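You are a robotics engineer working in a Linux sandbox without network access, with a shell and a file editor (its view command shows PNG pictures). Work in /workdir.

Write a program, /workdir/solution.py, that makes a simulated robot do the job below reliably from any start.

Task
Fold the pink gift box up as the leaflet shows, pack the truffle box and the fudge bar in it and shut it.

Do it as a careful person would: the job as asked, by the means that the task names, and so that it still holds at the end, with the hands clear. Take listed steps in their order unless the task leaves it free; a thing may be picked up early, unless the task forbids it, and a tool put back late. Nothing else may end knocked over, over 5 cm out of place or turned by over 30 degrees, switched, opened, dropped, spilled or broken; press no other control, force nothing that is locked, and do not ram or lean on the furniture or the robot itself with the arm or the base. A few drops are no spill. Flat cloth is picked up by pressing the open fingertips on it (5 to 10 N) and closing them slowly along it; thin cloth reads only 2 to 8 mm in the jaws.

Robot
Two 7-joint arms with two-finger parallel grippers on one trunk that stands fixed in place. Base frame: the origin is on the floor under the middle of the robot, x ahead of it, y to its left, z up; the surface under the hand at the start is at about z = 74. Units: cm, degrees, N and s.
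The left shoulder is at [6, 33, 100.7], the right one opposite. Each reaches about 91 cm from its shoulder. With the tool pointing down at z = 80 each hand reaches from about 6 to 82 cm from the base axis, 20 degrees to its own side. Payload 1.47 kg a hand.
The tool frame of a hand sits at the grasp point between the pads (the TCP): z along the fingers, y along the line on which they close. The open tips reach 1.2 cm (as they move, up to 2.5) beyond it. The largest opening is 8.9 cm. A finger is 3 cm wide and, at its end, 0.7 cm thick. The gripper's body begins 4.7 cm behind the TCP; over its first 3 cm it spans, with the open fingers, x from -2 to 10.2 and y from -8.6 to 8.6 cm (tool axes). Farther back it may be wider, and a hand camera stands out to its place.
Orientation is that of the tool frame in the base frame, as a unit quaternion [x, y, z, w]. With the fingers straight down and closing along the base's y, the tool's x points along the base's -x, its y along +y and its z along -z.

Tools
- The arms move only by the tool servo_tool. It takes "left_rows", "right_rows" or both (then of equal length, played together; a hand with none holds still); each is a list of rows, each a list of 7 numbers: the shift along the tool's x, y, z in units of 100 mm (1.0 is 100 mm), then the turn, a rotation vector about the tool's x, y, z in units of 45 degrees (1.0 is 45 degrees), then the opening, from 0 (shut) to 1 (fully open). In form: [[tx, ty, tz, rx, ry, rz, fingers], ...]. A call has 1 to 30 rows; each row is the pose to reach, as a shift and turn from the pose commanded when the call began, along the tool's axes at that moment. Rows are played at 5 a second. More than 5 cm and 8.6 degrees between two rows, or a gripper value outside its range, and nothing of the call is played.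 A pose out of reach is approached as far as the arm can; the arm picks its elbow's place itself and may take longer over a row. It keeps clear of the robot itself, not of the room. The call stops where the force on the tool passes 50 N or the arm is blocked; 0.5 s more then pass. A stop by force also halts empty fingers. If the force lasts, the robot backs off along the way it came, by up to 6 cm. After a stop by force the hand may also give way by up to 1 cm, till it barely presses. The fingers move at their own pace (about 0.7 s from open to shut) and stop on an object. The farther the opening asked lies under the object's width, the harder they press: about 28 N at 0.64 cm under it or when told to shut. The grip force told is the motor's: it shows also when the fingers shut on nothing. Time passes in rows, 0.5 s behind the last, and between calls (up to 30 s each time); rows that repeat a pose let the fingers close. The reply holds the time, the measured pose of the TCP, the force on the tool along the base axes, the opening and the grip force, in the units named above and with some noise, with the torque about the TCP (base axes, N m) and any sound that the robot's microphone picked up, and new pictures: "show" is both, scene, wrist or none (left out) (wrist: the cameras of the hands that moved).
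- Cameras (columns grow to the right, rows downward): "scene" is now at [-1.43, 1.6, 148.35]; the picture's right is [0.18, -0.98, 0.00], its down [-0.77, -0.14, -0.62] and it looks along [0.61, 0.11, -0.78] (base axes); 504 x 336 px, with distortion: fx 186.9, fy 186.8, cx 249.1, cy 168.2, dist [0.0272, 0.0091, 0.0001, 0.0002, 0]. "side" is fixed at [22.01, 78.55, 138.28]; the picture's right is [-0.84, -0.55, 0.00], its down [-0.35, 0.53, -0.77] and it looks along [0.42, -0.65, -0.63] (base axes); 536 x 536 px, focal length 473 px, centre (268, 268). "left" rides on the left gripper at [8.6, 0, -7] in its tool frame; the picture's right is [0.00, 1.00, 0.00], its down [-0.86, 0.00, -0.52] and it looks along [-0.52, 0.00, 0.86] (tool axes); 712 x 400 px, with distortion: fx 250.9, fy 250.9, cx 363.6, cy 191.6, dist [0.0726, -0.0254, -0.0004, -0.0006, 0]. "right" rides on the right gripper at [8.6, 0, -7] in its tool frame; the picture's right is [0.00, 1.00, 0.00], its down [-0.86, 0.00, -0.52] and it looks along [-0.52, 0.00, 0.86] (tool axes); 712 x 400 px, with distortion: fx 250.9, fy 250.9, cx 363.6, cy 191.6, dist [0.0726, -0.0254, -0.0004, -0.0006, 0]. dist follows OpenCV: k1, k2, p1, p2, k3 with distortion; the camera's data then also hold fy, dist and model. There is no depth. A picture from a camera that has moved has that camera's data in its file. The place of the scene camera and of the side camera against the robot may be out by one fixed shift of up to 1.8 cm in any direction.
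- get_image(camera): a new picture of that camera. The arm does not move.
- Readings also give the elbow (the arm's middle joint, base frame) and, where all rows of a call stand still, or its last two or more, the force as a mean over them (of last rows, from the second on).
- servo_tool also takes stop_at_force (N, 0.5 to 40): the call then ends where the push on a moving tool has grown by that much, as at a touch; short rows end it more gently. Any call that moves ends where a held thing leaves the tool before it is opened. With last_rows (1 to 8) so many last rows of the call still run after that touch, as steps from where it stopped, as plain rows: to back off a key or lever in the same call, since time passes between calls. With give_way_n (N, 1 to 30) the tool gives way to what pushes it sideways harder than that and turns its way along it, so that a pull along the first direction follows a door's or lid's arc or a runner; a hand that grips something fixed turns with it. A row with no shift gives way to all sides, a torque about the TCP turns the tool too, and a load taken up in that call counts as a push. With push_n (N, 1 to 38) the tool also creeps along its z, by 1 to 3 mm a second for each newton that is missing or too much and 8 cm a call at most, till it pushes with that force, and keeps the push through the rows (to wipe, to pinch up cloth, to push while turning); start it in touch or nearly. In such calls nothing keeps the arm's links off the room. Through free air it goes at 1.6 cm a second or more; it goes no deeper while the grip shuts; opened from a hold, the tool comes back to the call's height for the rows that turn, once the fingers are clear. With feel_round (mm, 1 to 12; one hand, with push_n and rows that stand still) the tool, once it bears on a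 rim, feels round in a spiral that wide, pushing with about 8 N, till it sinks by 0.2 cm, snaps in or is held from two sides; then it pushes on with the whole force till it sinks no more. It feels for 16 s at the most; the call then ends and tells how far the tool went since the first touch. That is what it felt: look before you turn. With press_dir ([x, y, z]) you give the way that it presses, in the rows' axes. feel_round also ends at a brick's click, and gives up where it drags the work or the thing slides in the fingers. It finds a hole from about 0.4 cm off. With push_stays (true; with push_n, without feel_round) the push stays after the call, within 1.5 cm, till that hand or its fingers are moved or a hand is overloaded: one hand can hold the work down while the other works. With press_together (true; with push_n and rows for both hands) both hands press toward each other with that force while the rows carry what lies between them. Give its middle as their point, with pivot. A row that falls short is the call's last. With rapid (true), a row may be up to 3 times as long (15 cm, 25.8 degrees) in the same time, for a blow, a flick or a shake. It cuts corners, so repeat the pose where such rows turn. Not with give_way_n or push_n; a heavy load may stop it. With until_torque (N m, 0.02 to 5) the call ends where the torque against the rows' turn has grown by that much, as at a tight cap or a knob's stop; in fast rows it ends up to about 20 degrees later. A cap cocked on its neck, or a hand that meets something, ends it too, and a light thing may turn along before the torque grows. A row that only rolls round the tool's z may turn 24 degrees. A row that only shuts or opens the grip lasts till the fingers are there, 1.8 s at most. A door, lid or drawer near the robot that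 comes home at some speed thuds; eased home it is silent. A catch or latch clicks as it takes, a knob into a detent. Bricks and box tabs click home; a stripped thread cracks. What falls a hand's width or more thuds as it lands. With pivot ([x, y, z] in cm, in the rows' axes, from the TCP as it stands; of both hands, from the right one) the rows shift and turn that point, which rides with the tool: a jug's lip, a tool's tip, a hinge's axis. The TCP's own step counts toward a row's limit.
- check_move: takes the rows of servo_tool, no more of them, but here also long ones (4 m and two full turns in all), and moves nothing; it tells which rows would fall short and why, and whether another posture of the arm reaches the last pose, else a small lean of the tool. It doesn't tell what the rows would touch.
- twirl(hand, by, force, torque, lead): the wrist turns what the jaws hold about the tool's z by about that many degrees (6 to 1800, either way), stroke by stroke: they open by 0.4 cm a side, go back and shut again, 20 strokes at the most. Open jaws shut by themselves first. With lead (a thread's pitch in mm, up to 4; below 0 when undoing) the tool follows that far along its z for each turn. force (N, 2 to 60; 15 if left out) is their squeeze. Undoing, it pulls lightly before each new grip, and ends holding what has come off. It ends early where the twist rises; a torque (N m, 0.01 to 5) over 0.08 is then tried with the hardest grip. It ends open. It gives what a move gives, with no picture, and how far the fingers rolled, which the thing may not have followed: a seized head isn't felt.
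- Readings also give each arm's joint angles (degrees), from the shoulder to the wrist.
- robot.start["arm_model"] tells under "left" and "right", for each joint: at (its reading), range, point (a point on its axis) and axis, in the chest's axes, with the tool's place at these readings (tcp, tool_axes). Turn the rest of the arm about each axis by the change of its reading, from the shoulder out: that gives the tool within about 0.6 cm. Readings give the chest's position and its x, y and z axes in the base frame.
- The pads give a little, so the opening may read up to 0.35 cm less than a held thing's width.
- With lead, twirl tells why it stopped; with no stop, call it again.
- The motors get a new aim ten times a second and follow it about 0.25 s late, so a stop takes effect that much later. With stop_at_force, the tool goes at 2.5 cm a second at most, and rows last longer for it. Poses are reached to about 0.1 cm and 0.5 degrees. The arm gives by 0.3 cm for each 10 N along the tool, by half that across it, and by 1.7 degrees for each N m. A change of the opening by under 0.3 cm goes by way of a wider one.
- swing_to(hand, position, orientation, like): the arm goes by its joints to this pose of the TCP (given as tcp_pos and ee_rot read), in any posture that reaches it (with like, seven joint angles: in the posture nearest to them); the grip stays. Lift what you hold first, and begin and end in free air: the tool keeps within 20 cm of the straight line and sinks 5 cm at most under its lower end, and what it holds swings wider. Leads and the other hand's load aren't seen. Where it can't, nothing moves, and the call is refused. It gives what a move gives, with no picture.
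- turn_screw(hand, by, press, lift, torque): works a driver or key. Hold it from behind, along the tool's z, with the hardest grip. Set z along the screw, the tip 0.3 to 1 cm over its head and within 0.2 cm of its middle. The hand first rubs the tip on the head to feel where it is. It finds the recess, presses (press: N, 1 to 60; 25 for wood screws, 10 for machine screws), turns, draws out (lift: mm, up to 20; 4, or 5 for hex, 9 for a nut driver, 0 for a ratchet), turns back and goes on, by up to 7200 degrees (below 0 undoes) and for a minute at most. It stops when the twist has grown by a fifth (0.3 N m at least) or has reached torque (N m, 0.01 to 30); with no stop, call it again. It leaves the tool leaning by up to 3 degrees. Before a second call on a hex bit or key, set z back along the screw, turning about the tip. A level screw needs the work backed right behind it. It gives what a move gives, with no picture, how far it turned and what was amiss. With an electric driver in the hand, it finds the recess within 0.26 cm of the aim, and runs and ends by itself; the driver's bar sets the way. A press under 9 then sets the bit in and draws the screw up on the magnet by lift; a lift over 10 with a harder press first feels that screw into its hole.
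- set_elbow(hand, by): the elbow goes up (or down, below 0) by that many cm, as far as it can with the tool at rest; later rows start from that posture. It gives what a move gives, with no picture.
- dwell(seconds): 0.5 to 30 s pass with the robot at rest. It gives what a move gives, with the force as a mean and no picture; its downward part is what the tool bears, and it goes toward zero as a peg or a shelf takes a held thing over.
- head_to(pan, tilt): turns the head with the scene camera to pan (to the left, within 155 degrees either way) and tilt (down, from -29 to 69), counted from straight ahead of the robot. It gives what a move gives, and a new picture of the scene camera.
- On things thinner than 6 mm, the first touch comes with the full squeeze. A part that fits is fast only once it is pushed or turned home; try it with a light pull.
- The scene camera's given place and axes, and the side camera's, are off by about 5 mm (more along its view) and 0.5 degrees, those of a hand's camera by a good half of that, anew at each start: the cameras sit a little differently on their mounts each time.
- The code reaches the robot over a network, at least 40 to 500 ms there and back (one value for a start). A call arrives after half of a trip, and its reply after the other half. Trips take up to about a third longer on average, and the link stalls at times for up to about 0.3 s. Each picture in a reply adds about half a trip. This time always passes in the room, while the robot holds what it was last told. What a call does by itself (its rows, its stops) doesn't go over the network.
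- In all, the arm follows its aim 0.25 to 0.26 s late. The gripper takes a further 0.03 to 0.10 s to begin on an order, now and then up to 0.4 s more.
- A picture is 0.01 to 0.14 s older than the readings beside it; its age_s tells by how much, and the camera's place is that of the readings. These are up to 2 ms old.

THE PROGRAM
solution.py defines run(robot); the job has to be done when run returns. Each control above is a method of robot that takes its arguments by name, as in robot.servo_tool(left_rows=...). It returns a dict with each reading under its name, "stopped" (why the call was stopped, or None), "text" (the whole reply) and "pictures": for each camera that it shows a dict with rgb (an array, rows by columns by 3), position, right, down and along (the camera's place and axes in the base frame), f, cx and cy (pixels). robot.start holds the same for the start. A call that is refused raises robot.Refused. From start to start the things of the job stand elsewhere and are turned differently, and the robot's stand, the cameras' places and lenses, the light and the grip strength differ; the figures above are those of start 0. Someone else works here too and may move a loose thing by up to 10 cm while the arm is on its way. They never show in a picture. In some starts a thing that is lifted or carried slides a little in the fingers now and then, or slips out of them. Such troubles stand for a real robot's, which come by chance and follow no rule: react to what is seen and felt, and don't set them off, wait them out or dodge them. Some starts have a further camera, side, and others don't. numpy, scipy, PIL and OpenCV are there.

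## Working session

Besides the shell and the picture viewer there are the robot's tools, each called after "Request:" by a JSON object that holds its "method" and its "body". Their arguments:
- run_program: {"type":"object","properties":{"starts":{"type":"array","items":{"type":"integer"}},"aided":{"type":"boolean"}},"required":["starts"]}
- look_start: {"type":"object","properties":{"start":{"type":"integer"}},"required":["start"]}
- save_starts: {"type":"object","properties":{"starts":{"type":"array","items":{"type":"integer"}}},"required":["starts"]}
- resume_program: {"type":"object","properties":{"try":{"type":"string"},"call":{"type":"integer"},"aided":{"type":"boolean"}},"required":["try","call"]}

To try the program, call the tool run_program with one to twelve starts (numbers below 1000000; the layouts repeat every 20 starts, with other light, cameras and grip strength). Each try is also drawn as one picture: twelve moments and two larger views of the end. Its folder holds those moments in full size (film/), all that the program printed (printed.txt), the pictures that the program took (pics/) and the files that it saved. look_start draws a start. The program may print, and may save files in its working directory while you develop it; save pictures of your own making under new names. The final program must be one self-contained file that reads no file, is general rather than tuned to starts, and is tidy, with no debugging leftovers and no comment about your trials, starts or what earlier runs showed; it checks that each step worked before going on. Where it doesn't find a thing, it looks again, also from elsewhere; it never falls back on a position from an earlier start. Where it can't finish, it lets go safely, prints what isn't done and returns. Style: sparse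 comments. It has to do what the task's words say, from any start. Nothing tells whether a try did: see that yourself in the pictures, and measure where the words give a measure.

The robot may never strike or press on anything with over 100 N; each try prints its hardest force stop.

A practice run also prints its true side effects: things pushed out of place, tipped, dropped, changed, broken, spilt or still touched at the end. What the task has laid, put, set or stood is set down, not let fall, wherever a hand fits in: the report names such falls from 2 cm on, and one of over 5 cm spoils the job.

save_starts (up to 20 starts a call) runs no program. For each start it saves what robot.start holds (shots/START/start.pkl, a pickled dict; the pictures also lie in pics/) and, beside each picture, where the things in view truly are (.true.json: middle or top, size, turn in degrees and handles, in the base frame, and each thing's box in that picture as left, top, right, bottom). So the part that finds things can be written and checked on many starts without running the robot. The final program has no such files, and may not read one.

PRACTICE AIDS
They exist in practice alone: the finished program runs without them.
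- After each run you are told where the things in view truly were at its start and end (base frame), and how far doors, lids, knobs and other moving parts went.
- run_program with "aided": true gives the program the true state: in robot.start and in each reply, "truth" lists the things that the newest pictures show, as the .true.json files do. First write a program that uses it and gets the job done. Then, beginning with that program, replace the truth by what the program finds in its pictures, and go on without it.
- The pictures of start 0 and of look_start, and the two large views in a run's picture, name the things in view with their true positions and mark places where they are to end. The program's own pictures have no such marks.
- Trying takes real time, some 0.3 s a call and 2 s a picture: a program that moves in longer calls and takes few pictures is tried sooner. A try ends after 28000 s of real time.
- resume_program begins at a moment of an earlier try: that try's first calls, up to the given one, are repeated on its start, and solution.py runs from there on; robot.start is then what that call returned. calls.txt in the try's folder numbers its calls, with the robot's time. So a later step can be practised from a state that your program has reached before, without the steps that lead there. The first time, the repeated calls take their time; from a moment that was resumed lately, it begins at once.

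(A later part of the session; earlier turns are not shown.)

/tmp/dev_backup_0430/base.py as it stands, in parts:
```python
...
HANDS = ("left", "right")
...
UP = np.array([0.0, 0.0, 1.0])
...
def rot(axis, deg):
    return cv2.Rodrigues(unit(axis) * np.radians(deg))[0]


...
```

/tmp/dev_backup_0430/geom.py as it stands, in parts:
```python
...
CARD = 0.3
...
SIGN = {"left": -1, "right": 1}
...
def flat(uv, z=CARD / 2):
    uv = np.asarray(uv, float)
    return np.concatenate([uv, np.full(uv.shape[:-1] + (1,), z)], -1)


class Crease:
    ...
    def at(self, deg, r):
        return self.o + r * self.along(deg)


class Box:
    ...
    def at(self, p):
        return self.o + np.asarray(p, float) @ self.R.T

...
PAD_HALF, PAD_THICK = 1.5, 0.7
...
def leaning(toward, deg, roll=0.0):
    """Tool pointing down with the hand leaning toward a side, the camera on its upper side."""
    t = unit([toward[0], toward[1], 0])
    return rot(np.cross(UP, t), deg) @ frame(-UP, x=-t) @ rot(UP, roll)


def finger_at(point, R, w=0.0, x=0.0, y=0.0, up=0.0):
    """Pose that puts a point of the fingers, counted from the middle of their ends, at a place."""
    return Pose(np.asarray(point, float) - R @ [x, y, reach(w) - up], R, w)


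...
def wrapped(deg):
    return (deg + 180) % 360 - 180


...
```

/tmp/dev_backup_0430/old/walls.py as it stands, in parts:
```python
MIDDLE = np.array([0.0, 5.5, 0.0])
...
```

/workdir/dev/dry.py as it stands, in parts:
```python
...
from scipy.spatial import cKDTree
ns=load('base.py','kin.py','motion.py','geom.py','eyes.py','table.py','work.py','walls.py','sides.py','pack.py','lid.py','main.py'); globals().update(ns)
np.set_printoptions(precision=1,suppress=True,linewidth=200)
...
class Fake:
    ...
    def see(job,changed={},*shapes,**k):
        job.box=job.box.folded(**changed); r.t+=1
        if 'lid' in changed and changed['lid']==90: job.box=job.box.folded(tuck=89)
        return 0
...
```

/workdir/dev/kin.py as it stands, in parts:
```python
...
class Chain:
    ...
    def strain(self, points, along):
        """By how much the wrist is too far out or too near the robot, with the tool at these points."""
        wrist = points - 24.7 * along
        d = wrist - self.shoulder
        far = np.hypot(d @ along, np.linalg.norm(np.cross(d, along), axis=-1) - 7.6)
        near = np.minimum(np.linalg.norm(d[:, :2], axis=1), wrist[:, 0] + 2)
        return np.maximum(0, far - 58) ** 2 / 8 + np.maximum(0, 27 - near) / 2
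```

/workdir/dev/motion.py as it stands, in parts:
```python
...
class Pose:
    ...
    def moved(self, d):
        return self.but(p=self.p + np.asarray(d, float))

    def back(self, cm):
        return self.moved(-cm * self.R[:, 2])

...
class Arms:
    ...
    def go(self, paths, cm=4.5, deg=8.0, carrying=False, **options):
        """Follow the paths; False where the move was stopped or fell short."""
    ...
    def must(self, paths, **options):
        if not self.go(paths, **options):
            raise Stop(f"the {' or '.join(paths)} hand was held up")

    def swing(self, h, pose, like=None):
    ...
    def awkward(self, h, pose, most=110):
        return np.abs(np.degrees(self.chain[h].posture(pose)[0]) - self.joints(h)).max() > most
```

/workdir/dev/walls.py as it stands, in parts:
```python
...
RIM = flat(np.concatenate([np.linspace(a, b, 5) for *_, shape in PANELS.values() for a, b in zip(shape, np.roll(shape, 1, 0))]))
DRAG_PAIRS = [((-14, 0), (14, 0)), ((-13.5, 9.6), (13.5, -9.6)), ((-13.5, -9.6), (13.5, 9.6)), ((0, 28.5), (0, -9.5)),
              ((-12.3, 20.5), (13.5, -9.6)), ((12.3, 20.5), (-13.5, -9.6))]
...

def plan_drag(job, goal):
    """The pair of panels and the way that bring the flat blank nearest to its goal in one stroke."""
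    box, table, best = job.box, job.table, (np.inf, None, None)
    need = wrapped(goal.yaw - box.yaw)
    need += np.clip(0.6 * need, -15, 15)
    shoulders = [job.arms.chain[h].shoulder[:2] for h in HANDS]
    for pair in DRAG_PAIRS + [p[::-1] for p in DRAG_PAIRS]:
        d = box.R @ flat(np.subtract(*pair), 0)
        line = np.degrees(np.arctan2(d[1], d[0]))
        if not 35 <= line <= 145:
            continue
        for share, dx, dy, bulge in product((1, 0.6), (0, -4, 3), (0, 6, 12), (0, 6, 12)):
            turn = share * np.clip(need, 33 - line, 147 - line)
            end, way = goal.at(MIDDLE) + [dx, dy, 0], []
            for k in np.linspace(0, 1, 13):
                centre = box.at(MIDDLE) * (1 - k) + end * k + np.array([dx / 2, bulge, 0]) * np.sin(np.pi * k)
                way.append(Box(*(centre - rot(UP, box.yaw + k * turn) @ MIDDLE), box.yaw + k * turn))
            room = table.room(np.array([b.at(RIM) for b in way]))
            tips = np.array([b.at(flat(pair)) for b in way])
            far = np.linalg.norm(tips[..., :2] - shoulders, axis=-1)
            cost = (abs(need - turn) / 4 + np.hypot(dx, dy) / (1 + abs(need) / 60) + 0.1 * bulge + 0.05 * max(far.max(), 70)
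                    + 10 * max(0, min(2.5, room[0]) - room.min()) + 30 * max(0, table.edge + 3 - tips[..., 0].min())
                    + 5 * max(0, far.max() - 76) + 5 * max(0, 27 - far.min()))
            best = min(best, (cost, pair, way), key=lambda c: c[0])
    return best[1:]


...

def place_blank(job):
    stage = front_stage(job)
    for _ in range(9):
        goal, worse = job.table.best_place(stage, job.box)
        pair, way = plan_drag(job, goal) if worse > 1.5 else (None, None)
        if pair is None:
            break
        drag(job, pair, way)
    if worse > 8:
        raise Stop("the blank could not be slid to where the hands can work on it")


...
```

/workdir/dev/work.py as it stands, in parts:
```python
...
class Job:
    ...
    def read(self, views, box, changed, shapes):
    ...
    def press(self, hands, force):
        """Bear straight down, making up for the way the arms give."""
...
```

```bash
cd /workdir/dev; python3 - <<'EOF'
s=open('walls.py').read()
old=s[s.index("def plan_drag"):s.index("def place_blank")]
new='''def drag_lean(chain, hand, tips):
    """The hand leans to its own side, and toward the robot where its fingertips are far off."""
    far = np.linalg.norm((tips - chain.shoulder)[:, :2], axis=1).max()
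    return leaning([-min(np.interp(far, [50, 64, 75], [0, 0.6, 2]), np.interp(tips[:, 0].min(), [32, 45, 55], [0, 0.6, 2])), -0.8 * SIGN[hand]], 28)


def plan_drag(job, goal):
    """The pair of panels and the way that bring the flat blank nearest to its goal in one stroke."""
    box, table, best = job.box, job.table, (np.inf, None, None)
    need = wrapped(goal.yaw - box.yaw)
    need += np.clip(0.6 * need, -15, 15)
    for pair in DRAG_PAIRS + [p[::-1] for p in DRAG_PAIRS]:
        d = box.R @ flat(np.subtract(*pair), 0)
        line = np.degrees(np.arctan2(d[1], d[0]))
        if not 35 <= line <= 145:
            continue
        for share, dx, dy, bulge in product((1, 0.6), (0, -4, 3), (0, 6, 12), (0, 6, 12)):
            turn = share * np.clip(need, 33 - line, 147 - line)
            end, way = goal.at(MIDDLE) + [dx, dy, 0], []
            for k in np.linspace(0, 1, 13):
                centre = box.at(MIDDLE) * (1 - k) + end * k + np.array([dx / 2, bulge, 0]) * np.sin(np.pi * k)
                way.append(Box(*(centre - rot(UP, box.yaw + k * turn) @ MIDDLE), box.yaw + k * turn))
            room = table.room(np.array([b.at(RIM) for b in way]))
            cost = abs(need - turn) / 4 + np.hypot(dx, dy) / (1 + abs(need) / 60) + 0.1 * bulge + 10 * max(0, min(2.5, room[0]) - room.min())
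            for hand, point in zip(HANDS, pair):
                chain, tips = job.arms.chain[hand], np.array([b.at(flat(point)) for b in way])
                cost += 30 * max(0, table.edge + 3 - tips[:, 0].min()) + 2 * chain.strain(tips + 10 * UP, drag_lean(chain, hand, tips)[:, 2]).max()
            best = min(best, (cost, pair, way), key=lambda c: c[0])
    return best[1:]


def drag(job, pair, way):
    arms = job.arms
    lean = {h: drag_lean(arms.chain[h], h, np.array([b.at(flat(p)) for b in way])) for h, p in zip(HANDS, pair)}

    def poses(box, z=0.0):
        return {h: finger_at(box.at(flat(p, CARD + z)), lean[h], x=-PAD_HALF) for h, p in zip(HANDS, pair)}

    above = poses(way[0], 8)
    if not arms.go(above, cm=4.8, deg=8.4) or any(arms.awkward(h, above[h], 60) for h in HANDS):
        for h in sorted(HANDS, key=lambda h: SIGN[h] * (above[h].p - arms.aim[h].p)[1]):
            arms.swing(h, above[h])
    arms.must({h: [poses(way[0], z)[h] for z in (1.5, 0.5, 0, 0)] for h in HANDS})
    job.press(HANDS, 7.0)
    sunk = {h: arms.aim[h].p - q.p for h, q in poses(way[0]).items()}
    arms.go({h: [poses(b)[h].moved(sunk[h]) for b in way + way[-1:] * 2] for h in HANDS}, cm=1.5)
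    job.box = way[8]
    arms.must({h: [arms.aim[h].moved(z * UP - sunk[h]) for z in (0, 0.5, 6)] for h in HANDS})
    arms.go({h: [arms.aim[h].back(9)] * 2 for h in HANDS})
    job.see(cameras=["left", "scene"], reach=(12, 45))


'''
s=s.replace(old,new)
open('walls.py','w').write(s)
EOF
export OMP_NUM_THREADS=1 N=2; (python3 dry.py 0 1 2 3 4 5 6 7 8 9 -v > /tmp/d1.txt 2>&1 &) ; python3 dry.py 10 11 12 13 14 15 16 17 18 19 -v > /tmp/d2.txt 2>&1; sleep 5; cat /tmp/d1.txt /tmp/d2.txt | cut -c1-130;  ./mk
```

```text
== 10 edge 39 t=88 calls 28 0(54,20,-84) 1(59,9,-13)
      drag -> (59,9,-13)
== 11 edge 29 t=78 calls 27 0(48,10,-4)
== 12 edge 19 t=70 calls 23 0(43,18,8)
== 13 edge 20 t=69 calls 23 0(45,22,-9)
      prepare prepare<raise_front right 17.7 -> 17.7 [49, -11, -27, 143, 70, 48, -118]
== 14 edge 27 t=107 calls 33 0(46,27,-115) 1(51,14,-0)
      drag -> (43,22,-48)
      drag -> (51,14,-0)
== 15 edge 34 t=86 calls 27 0(48,7,-73) 1(53,14,0)
      drag -> (53,14,0)
== 16 edge 23 t=84 calls 26 0(39,12,-55) 1(46,14,0)
      drag -> (46,14,0)
== 17 edge 23 t=82 calls 26 0(51,15,9) 1(50,14,-0)
      drag -> (50,14,-0)
== 18 edge 34 t=86 calls 27 0(55,12,-107) 1(56,14,-13)
   8 drag<drag<place_blank<raise_front: r sig 1.1 [24, 23, 29, 133, 79, -5, -94]
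   9 drag<drag<place_blank<raise_front: r sig 1.3 [32, 56, -5, 74, 38, 32, -61]
      drag -> (56,14,-13)
== 19 edge 33 t=103 calls 31 0(52,15,-114) 1(56,14,-0)
      drag -> (52,16,-48)
      drag -> (56,14,-0)
```

```bash
sleep 5; cat /tmp/d1.txt | cut -c1-130
```

```text
== 0 edge 33 t=103 calls 31 0(54,31,-119) 1(54,17,0)
      drag -> (50,25,-48)
      drag -> (54,17,0)
== 1 edge 27 t=113 calls 36 0(48,18,-156) 1(46,11,-13)
      drag -> (42,17,-97)
      drag -> (46,11,-13)
      prepare prepare<raise_front right 38.4 -> 4.6 [-21, -13, 20, 143, 66, 71, -127]
   35 park<park_both<raise_front: swing wide right off 26 sink 21
== 2 edge 38 t=88 calls 28 0(57,12,-64) 1(57,6,-10)
      drag -> (57,6,-10)
== 3 edge 33 t=87 calls 27 0(55,8,-75) 1(56,14,0)
      drag -> (56,14,0)
== 4 edge 33 t=84 calls 26 0(52,18,-63) 1(56,14,-0)
      drag -> (56,14,-0)
== 5 edge 38 t=89 calls 28 0(58,23,-91) 1(57,13,-13)
      drag -> (57,13,-13)
== 6 edge 38 t=101 calls 33 0(63,29,25) 1(55,17,6)
      drag -> (55,17,15)
      drag -> (55,17,6)
== 7 edge 28 t=88 calls 27 0(48,18,-86) 1(47,14,0)
      drag -> (47,14,0)
== 8 edge 24 t=103 calls 31 0(44,17,-127) 1(48,8,0)
      drag -> (40,22,-48)
      drag -> (48,8,0)
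   22 lift_flap<raise_front: NEAR r:marble slab 0.8
   23 lift_flap<raise_front: NEAR r:marble slab 0.8
== 9 edge 33 t=89 calls 28 0(57,33,-53) 1(51,22,-13)
      drag -> (51,22,-13)
```

Request:
{"method": "run_program", "body": {"starts": [3,9], "aided": true}}

```text
start 3: the program ran to its end; ended at 710 s after 366 calls; force stops 0; side effects: gift left dust is still touched; picture: runs/049_start3/film.png
truly, at the start (base frame, cm): pink gift box middle [54.6, 8.3, 74.1], turned -74.0 degrees; truffle box middle [62.2, -25.9, 76.1], turned -57.0 degrees; pink gift box inside top [55.0, 8.4, 74.3], turned -74.0 degrees; fudge bar middle [71.0, -19.3, 76.1], turned -50.0 degrees; pink gift box left outer wall middle [50.8, 21.8, 74.1], turned to 0.0 degrees (shut 90.0, open 0.0); pink gift box left back ear middle [60.3, 23.9, 74.1], turned to 0.0 degrees (shut 90.0, open 0.0); pink gift box left wall top middle [49.9, 25.1, 74.1], turned to 0.0 degrees (shut 90.0, open 0.0); pink gift box left inner wall middle [48.9, 28.4, 74.1], turned to 0.0 degrees (shut 90.0, open 0.0); pink gift box back wall middle [64.1, 11.0, 74.1], turned to -0.0 degrees (shut 90.0, open 0.0); pink gift box left front ear middle [41.6, 18.6, 74.1], turned to -0.0 degrees (shut 90.0, open 0.0); pink gift box left lid wing middle [70.2, 25.2, 74.1], turned to 0.0 degrees (shut 90.0, open 0.0); pink gift box front wall middle [45.2, 5.6, 74.1], turned to 0.0 degrees (shut 90.0, open 0.0); pink gift box lid middle [73.3, 13.6, 74.1], turned to 0.0 degrees (shut 90.0, open 0.0); pink gift box right back ear middle [67.6, -2.0, 74.1], turned to 0.0 degrees (shut 90.0, open 0.0); pink gift box right outer wall middle [58.4, -5.2, 74.1], turned to 0.0 degrees (shut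 90.0, open 0.0); pink gift box tuck flap middle [82.3, 16.1, 74.1], turned to -0.0 degrees (shut 90.0, open 0.0)
truly, at the end (base frame, cm): pink gift box middle [50.0, 13.2, 74.1], turned -79.0 degrees; truffle box middle [49.5, 16.1, 75.2], turned 10.0 degrees; pink gift box inside top [50.4, 13.2, 74.3], turned -79.0 degrees; fudge bar middle [50.6, 9.9, 75.2], turned 11.0 degrees; pink gift box left lid wing middle [50.6, 24.0, 86.2], turned to 69.8 degrees (shut 90.0, open 0.0); pink gift box left wall top middle [48.1, 23.5, 80.5], turned to 81.2 degrees (shut 90.0, open 0.0); pink gift box left inner wall middle [48.2, 23.1, 77.5], turned to 98.0 degrees (shut 90.0, open 0.0); pink gift box left front ear middle [44.4, 22.8, 77.3], turned to 89.6 degrees (shut 90.0, open 0.0); pink gift box left outer wall middle [48.0, 23.8, 77.3], turned to 89.6 degrees (shut 90.0, open 0.0); pink gift box lid middle [54.7, 14.0, 86.7], turned to 15.2 degrees (shut 90.0, open 0.0); pink gift box left back ear middle [51.6, 24.2, 77.1], turned to 89.6 degrees (shut 90.0, open 0.0); pink gift box tuck flap middle [52.0, 13.5, 95.6], turned to 0.7 degrees (shut 90.0, open 0.0); pink gift box front wall middle [43.4, 11.9, 77.3], turned to 87.5 degrees (shut 90.0, open 0.0); pink gift box back wall middle [56.5, 14.4, 77.3], turned to 91.1 degrees (shut 90.0, open 0.0); pink gift box right lid wing middle [54.6, 3.1, 86.2], turned to 63.8 degrees (shut 90.0, open 0.0); pink gift box right wall top middle [52.0, 2.8, 80.5], turned to 81.9 degrees (shut 90.0, open 0.0)
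truly, parts that move: pink gift box left outer wall turns from 90 (shut) to 0 (open) degrees: 0 at the start, -0.4 to 90.4 on the way, 89.6 at the end; pink gift box left back ear turns from 90 (shut) to 0 (open) degrees: 0 at the start, -2.1 to 135 on the way, 89.6 at the end; pink gift box left wall top turns from 90 (shut) to 0 (open) degrees: 0 at the start, -0.3 to 91.7 on the way, 81.2 at the end; pink gift box left inner wall turns from 90 (shut) to 0 (open) degrees: 0 at the start, -0.1 to 102.7 on the way, 98 at the end; pink gift box back wall turns from 90 (shut) to 0 (open) degrees: -0 at the start, -0 to 136.3 on the way, 91.1 at the end; pink gift box left front ear turns from 90 (shut) to 0 (open) degrees: -0 at the start, -62.1 to 167.3 on the way, 89.6 at the end; pink gift box left lid wing turns from 90 (shut) to 0 (open) degrees: 0 at the start, 0 to 90.4 on the way, 69.8 at the end; pink gift box front wall turns from 90 (shut) to 0 (open) degrees: 0 at the start, 0 to 157.1 on the way, 87.5 at the end

start 9: the program ran to its end; ended at 435 s after 218 calls; force stops 1, the hardest at 50 N; side effects: none; picture: runs/049_start9/film.png
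truly, at the start (base frame, cm): pink gift box middle [56.9, 33.1, 74.1], turned -53.0 degrees; truffle box middle [55.3, -14.2, 76.1], turned 3.0 degrees; pink gift box inside top [57.3, 33.3, 74.3], turned -53.0 degrees; fudge bar middle [54.1, -3.3, 76.1], turned 10.0 degrees; marble slab middle [54.7, -8.8, 74.6], turned 6.0 degrees; pink gift box front wall middle [49.2, 27.2, 74.1], turned to 0.0 degrees (shut 90.0, open 0.0); pink gift box left front ear middle [41.1, 38.0, 74.1], turned to -0.0 degrees (shut 90.0, open 0.0); pink gift box left outer wall middle [48.5, 44.2, 74.1], turned to 0.0 degrees (shut 90.0, open 0.0); pink gift box right front ear middle [57.4, 16.5, 74.1], turned to -0.0 degrees (shut 90.0, open 0.0); pink gift box left wall top middle [46.4, 47.0, 74.1], turned to 0.0 degrees (shut 90.0, open 0.0); pink gift box left inner wall middle [44.3, 49.7, 74.1], turned to 0.0 degrees (shut 90.0, open 0.0); pink gift box right outer wall middle [65.4, 21.9, 74.1], turned to 0.0 degrees (shut 90.0, open 0.0)
truly, at the end (base frame, cm): pink gift box middle [42.6, 32.5, 74.1], turned -89.0 degrees; truffle box middle [55.3, -14.2, 76.1], turned 3.0 degrees; pink gift box inside top [43.0, 32.5, 74.3], turned -89.0 degrees; fudge bar middle [54.1, -3.3, 76.1], turned 10.0 degrees; pink gift box right inner wall middle [42.9, 11.6, 74.2], turned to -0.0 degrees (shut 90.0, open 0.0); pink gift box left inner wall middle [42.4, 53.5, 74.2], turned to 0.1 degrees (shut 90.0, open 0.0); pink gift box left front ear middle [34.0, 45.6, 76.9], turned to -28.8 degrees (shut 90.0, open 0.0); pink gift box right wall top middle [42.8, 15.0, 74.2], turned to -0.0 degrees (shut 90.0, open 0.0); pink gift box left wall top middle [42.5, 50.0, 74.2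], turned to -0.1 degrees (shut 90.0, open 0.0); pink gift box right front ear middle [38.6, 21.9, 77.6], turned to 87.2 degrees (shut 90.0, open 0.0); pink gift box right outer wall middle [42.8, 18.5, 74.2], turned to 0.1 degrees (shut 90.0, open 0.0); pink gift box right lid wing middle [55.2, 20.6, 82.6], turned to -1.2 degrees (shut 90.0, open 0.0); pink gift box left outer wall middle [42.5, 46.5, 74.2], turned to 0.1 degrees (shut 90.0, open 0.0); pink gift box left lid wing middle [54.9, 44.7, 82.6], turned to -1.2 degrees (shut 90.0, open 0.0); pink gift box right back ear middle [52.3, 19.1, 75.0], turned to -1.1 degrees (shut 90.0, open 0.0); pink gift box left back ear middle [52.0, 46.1, 75.0], turned to 0.1 degrees (shut 90.0, open 0.0)
truly, parts that move: pink gift box front wall turns from 90 (shut) to 0 (open) degrees: 0 at the start, 0 to 155.6 on the way, 81.1 at the end; pink gift box left front ear turns from 90 (shut) to 0 (open) degrees: -0 at the start, -57.2 to 0.1 on the way, -28.8 at the end; pink gift box left outer wall turns from 90 (shut) to 0 (open) degrees: 0 at the start, -0.1 to 0.2 on the way, 0.1 at the end; pink gift box right front ear turns from 90 (shut) to 0 (open) degrees: -0 at the start, -57.2 to 164 on the way, 87.2 at the end; pink gift box left wall top turns from 90 (shut) to 0 (open) degrees: 0 at the start, -0.3 to 0.6 on the way, -0.1 at the end; pink gift box left inner wall turns from 90 (shut) to 0 (open) degrees: 0 at the start, 0 to 0.2 on the way, 0.1 at the end; pink gift box right outer wall turns from 90 (shut) to 0 (open) degrees: 0 at the start, 0 to 0.3 on the way, 0.1 at the end; pink gift box left back ear turns from 90 (shut) to 0 (open) degrees: 0 at the start, 0 to 0.2 on the way, 0.1 at the end
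```

```bash
cd /workdir/dev; ./lg 2 190
```

```text
== 049_start3/
   swing left [10, 6, 0, 118, 0, 56, -125] 
   swing right [29, 18, 1, 102, 0, 60, -125] 
#1 folding the front wall up @13 t=18 real=28 {'swi': 9, 'ser': 8, 'get': 6} (55,8,-74)
  drag 35/578 w220? 659/757 w3 [26 t=45]  moved [5.2, 9.3] -11.2 | err -0.06 -0.05 -0.0 
  drag 507/530 w2 [35 t=65]  moved [-0.3, 0.5] 0.5 | err -0.09 0.12 0.1 
  approach 211/342 w7 [41 t=76]  | err -0.07 -0.00 0.0 
  lift_flap 112/202 w9 [46 t=82]  | err -0.05 0.00 -0.0 
  raise_front 82/115 w5 [57 t=102] front=34 | err 0.08 0.01 0.1 
   ! [59] stopped in row 2 (right hand): the held thing left the tool
  raise_front 506/644 w4 [65 t=120] front=82 Lfe=-34 Rfe=-33 moved [-0.1, 0.5] 0.6 | err -0.09 0.06 0.2 
#2 folding the back wall up @65 t=120 real=221 {'swi': 9, 'ser': 179, 'get': 18} (58,16,2)
  approach 203/263 w5 [69 t=128]  | err -0.03 0.09 0.2 
  lift_flap 52/93 w10 [75 t=136]  | err -0.26 0.20 -0.3 
  raise_back 147/194 w4 [86 t=157]  | err -0.04 0.17 0.1 
  >> folding the back wall up: the back wall stayed flat
  attempt 873/1027 w4 [92 t=167]  | err -0.03 0.02 0.1 
  approach 192/255 w7 [96 t=173]  | err 0.01 0.09 0.1 
  lift_flap 48/81 w7 [103 t=182]  | err -0.26 0.18 -0.3 
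  raise_back 110/146 w5 [117 t=209] back=24 | err -0.02 0.14 0.1 
   swing left [-37, 21, 4, 101, 42, 94, -134] 
  raise_back 422/541 w5 [127 t=232] back=65 | err -0.05 0.06 0.0 
#3 folding the ears in @127 t=232 real=417 {'swi': 11, 'ser': 350, 'get': 34} (58,16,1)
  approach 342/436 w3 [130 t=237]  | err -0.12 0.12 -0.0 
  bring 470/542 w3 [138 t=255] Lfe=-31 back=58 moved [0.7, -0.5] 0.3 | err -0.05 -0.13 0.0 
  approach 316/368 w2 [141 t=257]  | err -0.01 -0.15 -0.1 
   swing right [8, -2, 0, 133, 66, 63, -123] 
  fold_ears 221/301 w1 [150 t=278] lid=0 Rbe=73 | err 0.02 0.00 -0.3 
  fold_ears 216/304 w3 [155 t=292] Rfe=94 | err 0.04 -0.02 -0.3 Rfe+7
  approach 302/356 w2 [160 t=299] front=84 Rfe=90 | err -0.08 -0.14 0.1 
  fold_ears 199/259 w2 [167 t=316] Lbe=72 | err -0.10 -0.07 0.2 
  fold_ears 199/267 w2 [172 t=330] Lfe=95 | err -0.13 -0.16 -0.1 Lfe+7
#4 folding the side walls up @174 t=336 real=638 {'swi': 14, 'ser': 549, 'get': 45} (51,15,-90)
  approach 299/377 w2 [177 t=339] front=84 | err -0.09 -0.15 -0.1 Lfe+6
  raise_sides 37/91 w3? 293/595 w6 [183 t=348] back=60 | err -0.13 0.12 0.6 Lfe+6
  raise_sides 172/239 w3 [189 t=362] back=57 Lo=46 | err -0.10 -0.07 0.2 Lfe+5
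  approach 297/363 w1 [195 t=373] Lfe=88 | err 0.02 -0.12 0.1 Rfe+4
  raise_sides 32/75 w3? 318/559 w5 [201 t=381]  | err 0.13 -0.07 -0.1 Rfe+4
   swing right [8, -2, -1, 133, 66, 63, -123] 
  raise_sides 160/240 w2 [209 t=399] Ro=48 | err 0.02 -0.04 -0.0 Ro+4 Rfe+4
#5 rolling the right wall in @212 t=409 real=795 {'swi': 20, 'ser': 677, 'get': 58} (51,15,-90)
  approach 293/454 w8 [215 t=411]  | err 0.02 -0.01 -0.0 
  roll_side 191/299 w21 [223 t=430] Lo=38 Ro=91 moved [-0.3, -0.6] -1.1 | err -0.02 0.01 0.1 Lbe-13
   ! [225] stopped in row 8 (right hand): the held thing left the tool
   ! [234] heard: click, click
  latch True [2.01, 1.87, 1.76, 1.57, 1.13, 1.05, 0.95, 1.37, 3.43]
   swing right [9, -3, -1, 134, 66, 62, -123] 
#6 rolling the left wall in @241 t=467 real=907 {'swi': 27, 'ser': 775, 'get': 62} (51,16,-91)
  approach 197/325 w3 [244 t=469] back=87 moved [-0.0, -0.8] 1.1 | err 0.01 -0.07 -0.1 
   swing left [-83, 19, 52, 114, 32, 86, -130] 
  roll_side 104/187 w4 [253 t=488] Lo=89 | err 0.06 0.22 -0.0 
   ! [255] stopped in row 7 (left hand): the held thing left the tool
   ! [263] heard: click, click
  latch True [1.92, 1.69, 1.52, 0.98, 0.98, 0.98, 1.36, 3.44]
   swing left [-38, 11, 2, 114, 41, 93, -139] 
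#7 packing the truffle box @270 t=524 real=1020 {'swi': 38, 'ser': 870, 'get': 65} (50,16,-90)
  pack 278/467 w11 [272 t=524] back=88 | err -0.02 -0.00 0.1 
  truffle box [274] at [41.5 12.1  0.6] err [-0.2 -0.2 -0.6] 1 tilt 0
   swing right [19, 17, -4, 112, -36, 48, 95] 
  truffle box [279] at [41.4 12.3  0.6] err [-0.1 -0.  -0.6] 1 tilt 0
  truffle box [281] at [41.5 12.4  0.6] err [ 0.   0.  -0.6] 0 tilt 0
  truffle box [286] at [-3.1 -1.5  8.8] err [0.3 0.1 0. ] 3 tilt 0
  pack 84/211 w18 [290 t=558]  | err -0.05 -0.02 0.6 
  truffle box [291] at [-3.   0.2  0.3] err [-0. -0.  0.] 1 tilt 0
   swing right [9, -5, -1, 136, 66, 62, -123] 
#8 packing the fudge bar @294 t=567 real=1093 {'swi': 50, 'ser': 922, 'get': 73} (50,16,-90)
  pack 278/466 w15 [296 t=567]  | err -0.04 -0.04 0.4 
  fudge bar [298] at [34.9 21.   0.6] err [-0.1 -0.1 -0.6] 0 tilt 0
   swing right [24, 34, -6, 86, -29, 53, 86] 
  fudge bar [303] at [34.9 21.1  0.6] err [-0.1 -0.  -0.6] 0 tilt 0
  fudge bar [305] at [34.9 21.1  0.6] err [-0.1 -0.  -0.6] 0 tilt 0
  fudge bar [310] at [ 3.2 -1.7  8.8] err [ 0.   0.1 -0.2] 1 tilt 0
  pack 85/212 w15 [314 t=601]  | err 0.09 -0.04 0.5 
  fudge bar [315] at [3.  0.3 0.3] err [0.1 0.1 0. ] 1 tilt 0
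   swing right [9, -5, -1, 136, 66, 62, -123] 
#9 shutting the lid @318 t=610 real=1163 {'swi': 62, 'ser': 970, 'get': 81} (50,15,-90)
  approach 207/386 w2 [321 t=612]  | err -0.04 -0.04 0.1 
  bring 259/516 w13 [328 t=626]  | err -0.07 0.01 0.0 
   swing right [29, -3, -25, 134, 63, 64, -124] 
  approach 73/160 w12 [334 t=635]  | err -0.25 -0.06 0.3 
   swing left [-35, 10, 2, 116, 43, 91, -137] 
   swing right [5, -3, -1, 134, 64, 65, -124] 
  fold_wings 275/541 w10 [346 t=666] lid=24 Lw=88 Rw=96 | err -0.09 0.01 0.1 Lw+8 Rw+17
  >> shutting the lid: the wings sprang out
  attempt 487/844 w8 [352 t=674] Rw=92 | err -0.08 -0.01 -0.0 Lw+6 Rw+12
   swing right [-79, -15, 78, 133, 74, 78, -128] 
  approach 187/339 w6 [358 t=691] Lw=81 Rw=83 | err 0.04 0.01 0.2 
   ! [361] left hand out of reach, : row 3 (row 3: the arm would meet the robot's body; short by 2.9 cm and 0.0 degrees)
  >> shutting the lid: the left hand was held up
   ! [363] left hand out of reach, : row 1 (row 1: the arm would meet the robot's body; short by 2.5 cm and 0.0 degrees)
   swing right [5, -3, -1, 134, 64, 65, -124] 
FAILED shutting the lid 366
== 049_start9/
   swing left [-20, 13, 1, 108, 0, 58, -125] 
   swing right [47, 27, 1, 88, 0, 65, -125] 
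#1 folding the front wall up @13 t=16 real=26 {'swi': 5, 'ser': 9, 'get': 7} (57,33,-53)
  drag 492/626 w1 [23 t=40]  moved [-1.5, -0.1] 2.8 | err -0.21 -0.04 -0.1 
  drag 468/520 w2 [32 t=56]  moved [0.1, 0.2] -1.2 | err -0.16 0.14 0.1 
   swing right [19, 1, 0, 130, 72, 54, -119] 
  approach 208/342 w6 [40 t=70]  | err -0.09 -0.08 -0.1 
  lift_flap 109/214 w10 [47 t=80]  | err 0.10 -0.06 -0.1 
  raise_front 145/238 w4 [57 t=98]  | err 0.04 -0.08 -0.1 
  >> folding the front wall up: the front wall stayed flat
  attempt 810/924 w2 [63 t=108]  | err -0.05 0.03 -0.1 
  approach 212/347 w5 [67 t=115]  | err -0.08 -0.11 -0.1 
  lift_flap 121/200 w7 [74 t=125]  | err 0.02 -0.17 -0.1 
  raise_front 90/117 w4 [83 t=142] front=34 | err 0.05 -0.06 -0.1 
  raise_front 484/630 w1 [90 t=160] front=81 Lfe=-32 Rfe=-32 | err -0.11 0.03 -0.2 
#2 folding the back wall up @90 t=160 real=288 {'swi': 7, 'ser': 233, 'get': 29} (51,24,-1)
  approach 441/546 w3 [93 t=168]  | err -0.17 0.10 -0.2 
   swing right [3, 6, 2, 123, 64, 65, -122] 
  bring 503/633 w1 [103 t=188]  | err -0.10 0.01 -0.1 
  approach 181/262 w4 [107 t=194]  | err -0.00 -0.01 0.0 
  lift_flap 66/104 w9 [111 t=199]  moved [-0.3, 0.1] -0.3 | err -0.30 0.12 -0.2 
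  raise_back 38/141 w39? 311/543 w42? 310/542 w41? [126 t=226] back=25 moved [0.2, -0.4] 0.5 | err -0.06 -0.02 0.2 back+17 lid-25
  raise_back 252/524 w54? 446/903 w70? 445/903 w71? [135 t=254] Lfe=-30 back=54 | err -0.04 -0.03 -0.2 back+36 lid-75
  >> folding the back wall up: it did not work
  attempt 451/905 w69? 451/904 w69? 453/908 w66? [138 t=254] back=50 lid=5 | err -0.06 -0.01 -0.2 back+32 lid-70
  approach 137/345 w3 [142 t=273] back=47 | err -0.07 -0.06 -0.0 back+29 lid-71
  raise_back 90/319 w23 [149 t=283] back=40 | err 0.01 0.02 0.2 back+23 lid-73
  raise_back 239/538 w51? 418/915 w76? 441/920 w68? [158 t=303] back=83 lid=-40 | err 0.03 -0.06 -0.1 back+64 lid-120
#3 folding the ears in @158 t=303 real=540 {'swi': 9, 'ser': 420, 'get': 62} (56,14,-0)
  approach 269/569 w8 [161 t=315]  | err 0.05 -0.08 0.2 back+64 lid-122
   ! [166] the left forearm leant on something, up to 14 N
   swing left [-60, 26, 5, 92, 28, 108, -147] stopped (left hand): the arm was blocked; the commanded pose is now the measured one
   ! [168] the left forearm leant on something, up to 10 N
   ! [169] the left forearm leant on something, up to 13 N
  bring 326/658 w356? 517/1105 w342? 524/1103 w350? [172 t=337] back=76 moved [0.4, -0.4] 0.1 | err 0.05 -0.08 0.2 
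   ! [173] the left forearm leant on something, up to 17 N / stopped in row 2 (left hand): the arm was blocked
  >> folding the ears in: the left hand was held up
   ! [175] the left forearm leant on something, up to 25 N / stopped in row 2 (left hand): the arm was blocked (forearm on something outside)
   swing left [-60, 25, 5, 94, 28, 108, -147] stopped (left hand): the arm was blocked; the commanded pose is now the measured one
  attempt 527/1099 w342? 531/1104 w342? 545/1112 w349? [181 t=350] back=68 | err 0.04 -0.03 0.2 
  approach 246/523 w112? 452/971 w117? 76/861 w172? [185 t=355]  | err 0.10 -0.11 0.3 lid-119
  fold_ears 144/345 w305? 341/866 w88? 85/700 w78? [194 t=376] back=63 Rbe=-8 | err 0.18 0.08 -0.3 back+46 lid-117
   swing right [40, -4, -1, 137, 83, 40, -116] 
  fold_ears 155/363 w274? 370/916 w48? 388/925 w51? [203 t=401] Rfe=94 back=43 lid=-45 Rbe=-16 | err 0.19 0.05 -0.1 back+26 lid-122 Rfe+6
   swing left [-60, 25, 5, 94, 28, 108, -147] stopped (left hand): the arm was blocked; the commanded pose is now the measured one
   ! [207] the left forearm leant on something, up to 8 N
  approach 251/590 w27 [210 t=418] front=83 Rfe=87 back=28 lid=-52 Rbe=-8 | err -0.04 -0.09 0.3 lid-128 Rbe-6
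   ! [213] the left forearm leant on something, up to 61 N / stopped in row 3 (left hand): the arm was blocked (forearm on something outside)
  >> folding the ears in: the left hand was held up
   ! [214] the left forearm leant on something, up to 13 N
   ! [215] the left forearm leant on something, up to 21 N / stopped in row 3 (left hand): the force on the tool passed its limit at 50 N (the readings are from after the stop)
   swing left [-60, 25, 5, 94, 28, 108, -147] stopped (left hand): the arm was blocked; the commanded pose is now the measured one
   ! [217] the left forearm leant on something, up to 15 N
FAILED folding the ears in 218
```

View /workdir/runs/049_start9/film.png

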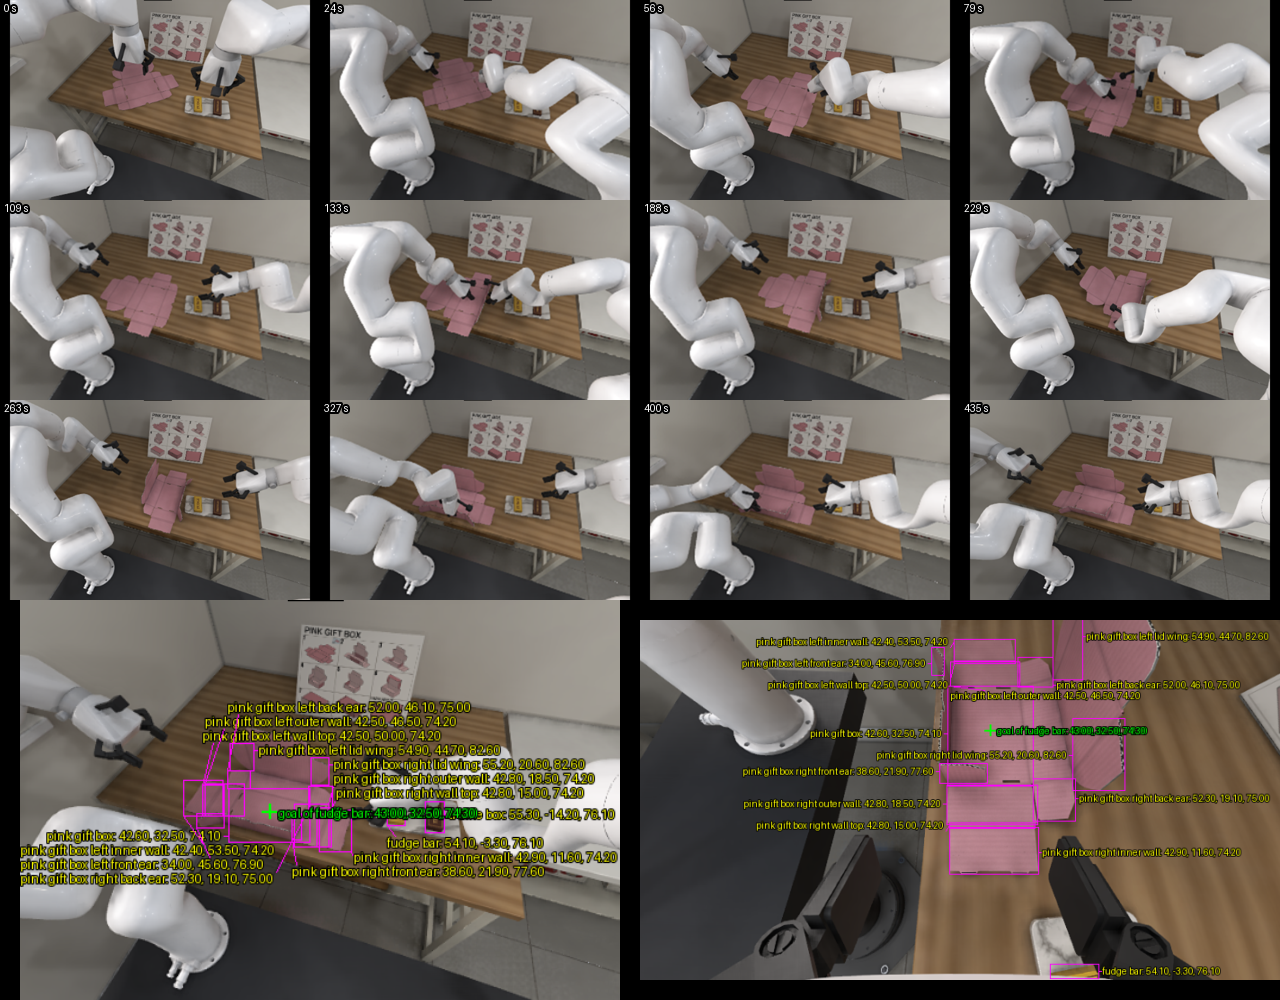

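```bash
cd /workdir/runs/049_start9; ls . film | head -40; sed -n '41,58p;68,76p;108,127p' trace.txt | grep -v get_i | cut -c1-210
```

```text
.:
calls.txt
film
film.png
log.txt
moves.pkl
pics
printed.txt
sees.pkl
solution.py
states.pkl
trace.txt

film:
00_0s.png
01_24s.png
02_56s.png
03_79s.png
04_109s.png
05_133s.png
06_188s.png
07_229s.png
08_263s.png
09_327s.png
10_400s.png
11_435s.png
41 73.2 servo play<holding_down<__enter__<lift_flap<raise_f [('l', 6, 0.0, [-0.8, 0.3, 0.1], '-21 24 18 127 50 45 -135'), ('r', 0, 4.51, [-0.7, -0.6, -0.1])]
42 75.0 servo play<press<holding_down<__enter__<lift_flap<r [('l', 5, 0.0, [2.67, -1.06, 10.74], '-21 24 18 128 50 44 -136'), ('r', 0, 4.51, [-0.16, 0.02, 0.07])]
43 76.9 servo play<press<holding_down<__enter__<lift_flap<r [('l', 5, 0.0, [3.66, -0.84, 12.62], '-21 24 18 128 51 44 -136'), ('r', 0, 4.51, [0.12, -0.11, -0.17])]
44 78.6 servo play<press<holding_down<__enter__<lift_flap<r [('l', 5, 0.0, [3.44, -2.1, 14.81], '-22 24 18 128 51 44 -137'), ('r', 0, 4.51, [0.31, -0.06, 0.02])]
45 80.4 servo play<press<holding_down<__enter__<lift_flap<r [('l', 5, 0.0, [2.93, -0.83, 15.06], '-22 24 18 128 51 44 -136'), ('r', 0, 4.51, [-0.1, 0.19, -0.2])]
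48 82.6 servo play<lift_flap<raise_front [('l', 0, 0.0, [2.7, -1.7, 15.3]), ('r', 3, 4.51, [-1.1, 0.0, 0.0], '66 46 -31 88 26 55 -67')]
49 88.3 servo play<lift_flap<raise_front [('l', 0, 0.0, [0.18, 3.16, 16.53]), ('r', 25, 4.51, [-0.18, 0.0, 0.19], '46 36 -6 103 63 32 -100')]
50 90.0 servo play<lift_flap<raise_front [('l', 0, 0.0, [0.7, 2.6, 16.1]), ('r', 5, 4.51, [0.3, 0.1, 0.5], '41 32 -5 110 65 33 -107')]
51 91.5 servo play<holding_down<__exit__<lift_flap<raise_fr [('l', 4, 0.0, [0.4, 0.6, -0.2], '-21 21 18 128 49 47 -133'), ('r', 0, 4.51, [0.0, -0.3, 0.0])]
52 93.3 servo play<holding_down<__enter__<raise_front [('l', 5, 0.0, [-1.0, -0.1, -0.6], '-28 21 16 133 52 51 -144'), ('r', 0, 4.51, [-0.8, -0.8, -0.1])]
53 95.0 servo play<press<holding_down<__enter__<raise_front [('l', 5, 0.0, [2.6, -1.38, 8.35], '-28 21 16 134 52 51 -145'), ('r', 0, 4.51, [-0.18, -0.08, -0.02])]
54 96.7 servo play<press<holding_down<__enter__<raise_front [('l', 5, 0.0, [2.82, -1.05, 13.0], '-28 22 16 134 52 51 -146'), ('r', 0, 4.51, [-0.23, -0.07, -0.12])]
55 98.4 servo play<press<holding_down<__enter__<raise_front [('l', 5, 0.0, [2.11, -1.03, 16.04], '-28 22 16 133 52 51 -146'), ('r', 0, 4.51, [-0.04, 0.01, -0.1])]
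58 103.1 servo play<draw_back [('l', 3, 1.95, [0.79, -0.16, 1.84], '-28 21 16 134 52 51 -146'), ('r', 3, 6.46, [-0.06, 0.17, 0.12], '41 32 -5 110 65 33 -107')]
68 118.2 servo play<holding_down<__enter__<lift_flap<raise_f [('l', 6, 0.0, [-4.8, 1.3, 14.3], '-21 24 18 129 50 45 -135'), ('r', 0, 4.49, [-0.5, -0.3, -0.3])]
69 120.0 servo play<press<holding_down<__enter__<lift_flap<r [('l', 5, 0.0, [-2.29, -1.04, 25.08], '-21 23 18 129 50 45 -136'), ('r', 0, 4.49, [0.17, -0.02, -0.19])]
70 121.7 servo play<press<holding_down<__enter__<lift_flap<r [('l', 5, 0.0, [-2.37, -0.05, 21.37], '-21 23 18 129 50 45 -136'), ('r', 0, 4.49, [0.05, 0.09, 0.02])]
71 123.4 servo play<press<holding_down<__enter__<lift_flap<r [('l', 5, 0.0, [-3.14, 1.29, 21.73], '-21 23 18 129 50 45 -135'), ('r', 0, 4.49, [0.18, -0.04, 0.32])]
72 125.1 servo play<press<holding_down<__enter__<lift_flap<r [('l', 5, 0.0, [-3.27, 1.28, 21.79], '-21 23 18 129 50 44 -135'), ('r', 0, 4.49, [0.22, -0.21, -0.12])]
75 127.6 servo play<lift_flap<raise_front [('l', 0, 0.0, [-4.3, 1.4, 21.4]), ('r', 3, 4.49, [0.2, -0.1, -1.1], '51 42 -11 90 9 51 -56')]
76 133.4 servo play<lift_flap<raise_front [('l', 0, 0.0, [-2.96, 3.38, 20.83]), ('r', 25, 4.49, [-0.06, -5.45, 1.02], '24 37 20 106 44 21 -90')]
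108 197.3 servo play<holding_down<__enter__<lift_flap<raise_b [('l', 0, 4.56, [0.1, -1.1, 0.0]), ('r', 6, 0.0, [0.6, 0.6, -0.2], '39 48 1 84 33 36 -75')]
109 199.1 servo play<press<holding_down<__enter__<lift_flap<r [('l', 0, 4.56, [-0.02, -0.01, -0.17]), ('r', 5, 0.0, [2.13, 1.25, 15.3], '39 48 2 86 34 33 -77')]
112 201.3 servo play<lift_flap<raise_back [('l', 3, 4.56, [0.0, 0.2, -0.1], '-19 26 2 119 -4 34 -100'), ('r', 0, 0.0, [0.9, 0.9, 15.6])]
113 208.1 servo play<lift_flap<raise_back [('l', 30, 4.56, [0.3, 2.3, 0.4], '-36 13 24 109 30 71 -114'), ('r', 0, 0.0, [-1.1, -2.0, 17.4])]
114 209.6 servo play<lift_flap<raise_back [('l', 4, 4.56, [0.34, 1.24, 0.19], '-35 12 25 109 31 70 -113'), ('r', 0, 0.0, [-0.95, -2.78, 17.79])]
115 212.8 servo play<lift_flap<raise_back [('l', 12, 4.56, [-0.1, -1.3, 0.3], '-42 26 18 100 24 73 -126'), ('r', 0, 0.0, [-0.2, -2.4, 16.4])]
116 214.4 servo play<holding_down<__exit__<lift_flap<raise_ba [('l', 0, 4.56, [-0.2, 0.5, -0.1]), ('r', 4, 0.0, [-0.5, 0.3, -0.5], '39 46 1 85 32 37 -74')]
117 215.7 servo play<raise_back [('l', 0, 4.56, [0.1, 0.4, 1.0]), ('r', 3, 0.0, [0.0, -0.4, -0.8], '40 35 -3 87 30 46 -71')]
118 217.6 servo play<hover<raise_back [('l', 0, 4.56, [-0.7, 0.9, -1.1]), ('r', 6, 0.0, [0.3, 0.2, -0.7], '48 8 15 136 63 4 -72')]
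119 219.5 servo play<holding_down<__enter__<raise_back [('l', 0, 4.56, [0.6, -0.1, -0.4]), ('r', 6, 0.0, [-0.7, -0.5, 0.3], '52 29 13 117 113 0 -124')]
120 221.2 servo play<press<holding_down<__enter__<raise_back [('l', 0, 4.56, [0.25, 0.0, 0.11]), ('r', 5, 0.0, [0.98, 1.29, 9.91], '55 29 9 117 118 2 -129')]
121 223.0 servo play<press<holding_down<__enter__<raise_back [('l', 0, 4.56, [0.16, 0.23, 0.23]), ('r', 5, 0.0, [1.93, 1.3, 14.71], '56 29 8 117 120 3 -130')]
122 224.7 servo play<press<holding_down<__enter__<raise_back [('l', 0, 4.56, [0.2, -0.08, -0.04]), ('r', 5, 0.0, [2.2, 1.41, 14.83], '56 29 8 117 120 3 -130')]
123 226.4 servo play<press<holding_down<__enter__<raise_back [('l', 0, 4.56, [-0.01, -0.03, -0.09]), ('r', 5, 0.0, [0.46, 1.44, 16.8], '56 29 8 117 120 3 -130')]
127 241.4 servo play<raise_back [('l', 30, 4.56, [-0.2, 2.5, 1.5], '-24 17 35 129 34 37 -107'), ('r', 0, 0.0, [0.3, 1.9, 17.9])]
```

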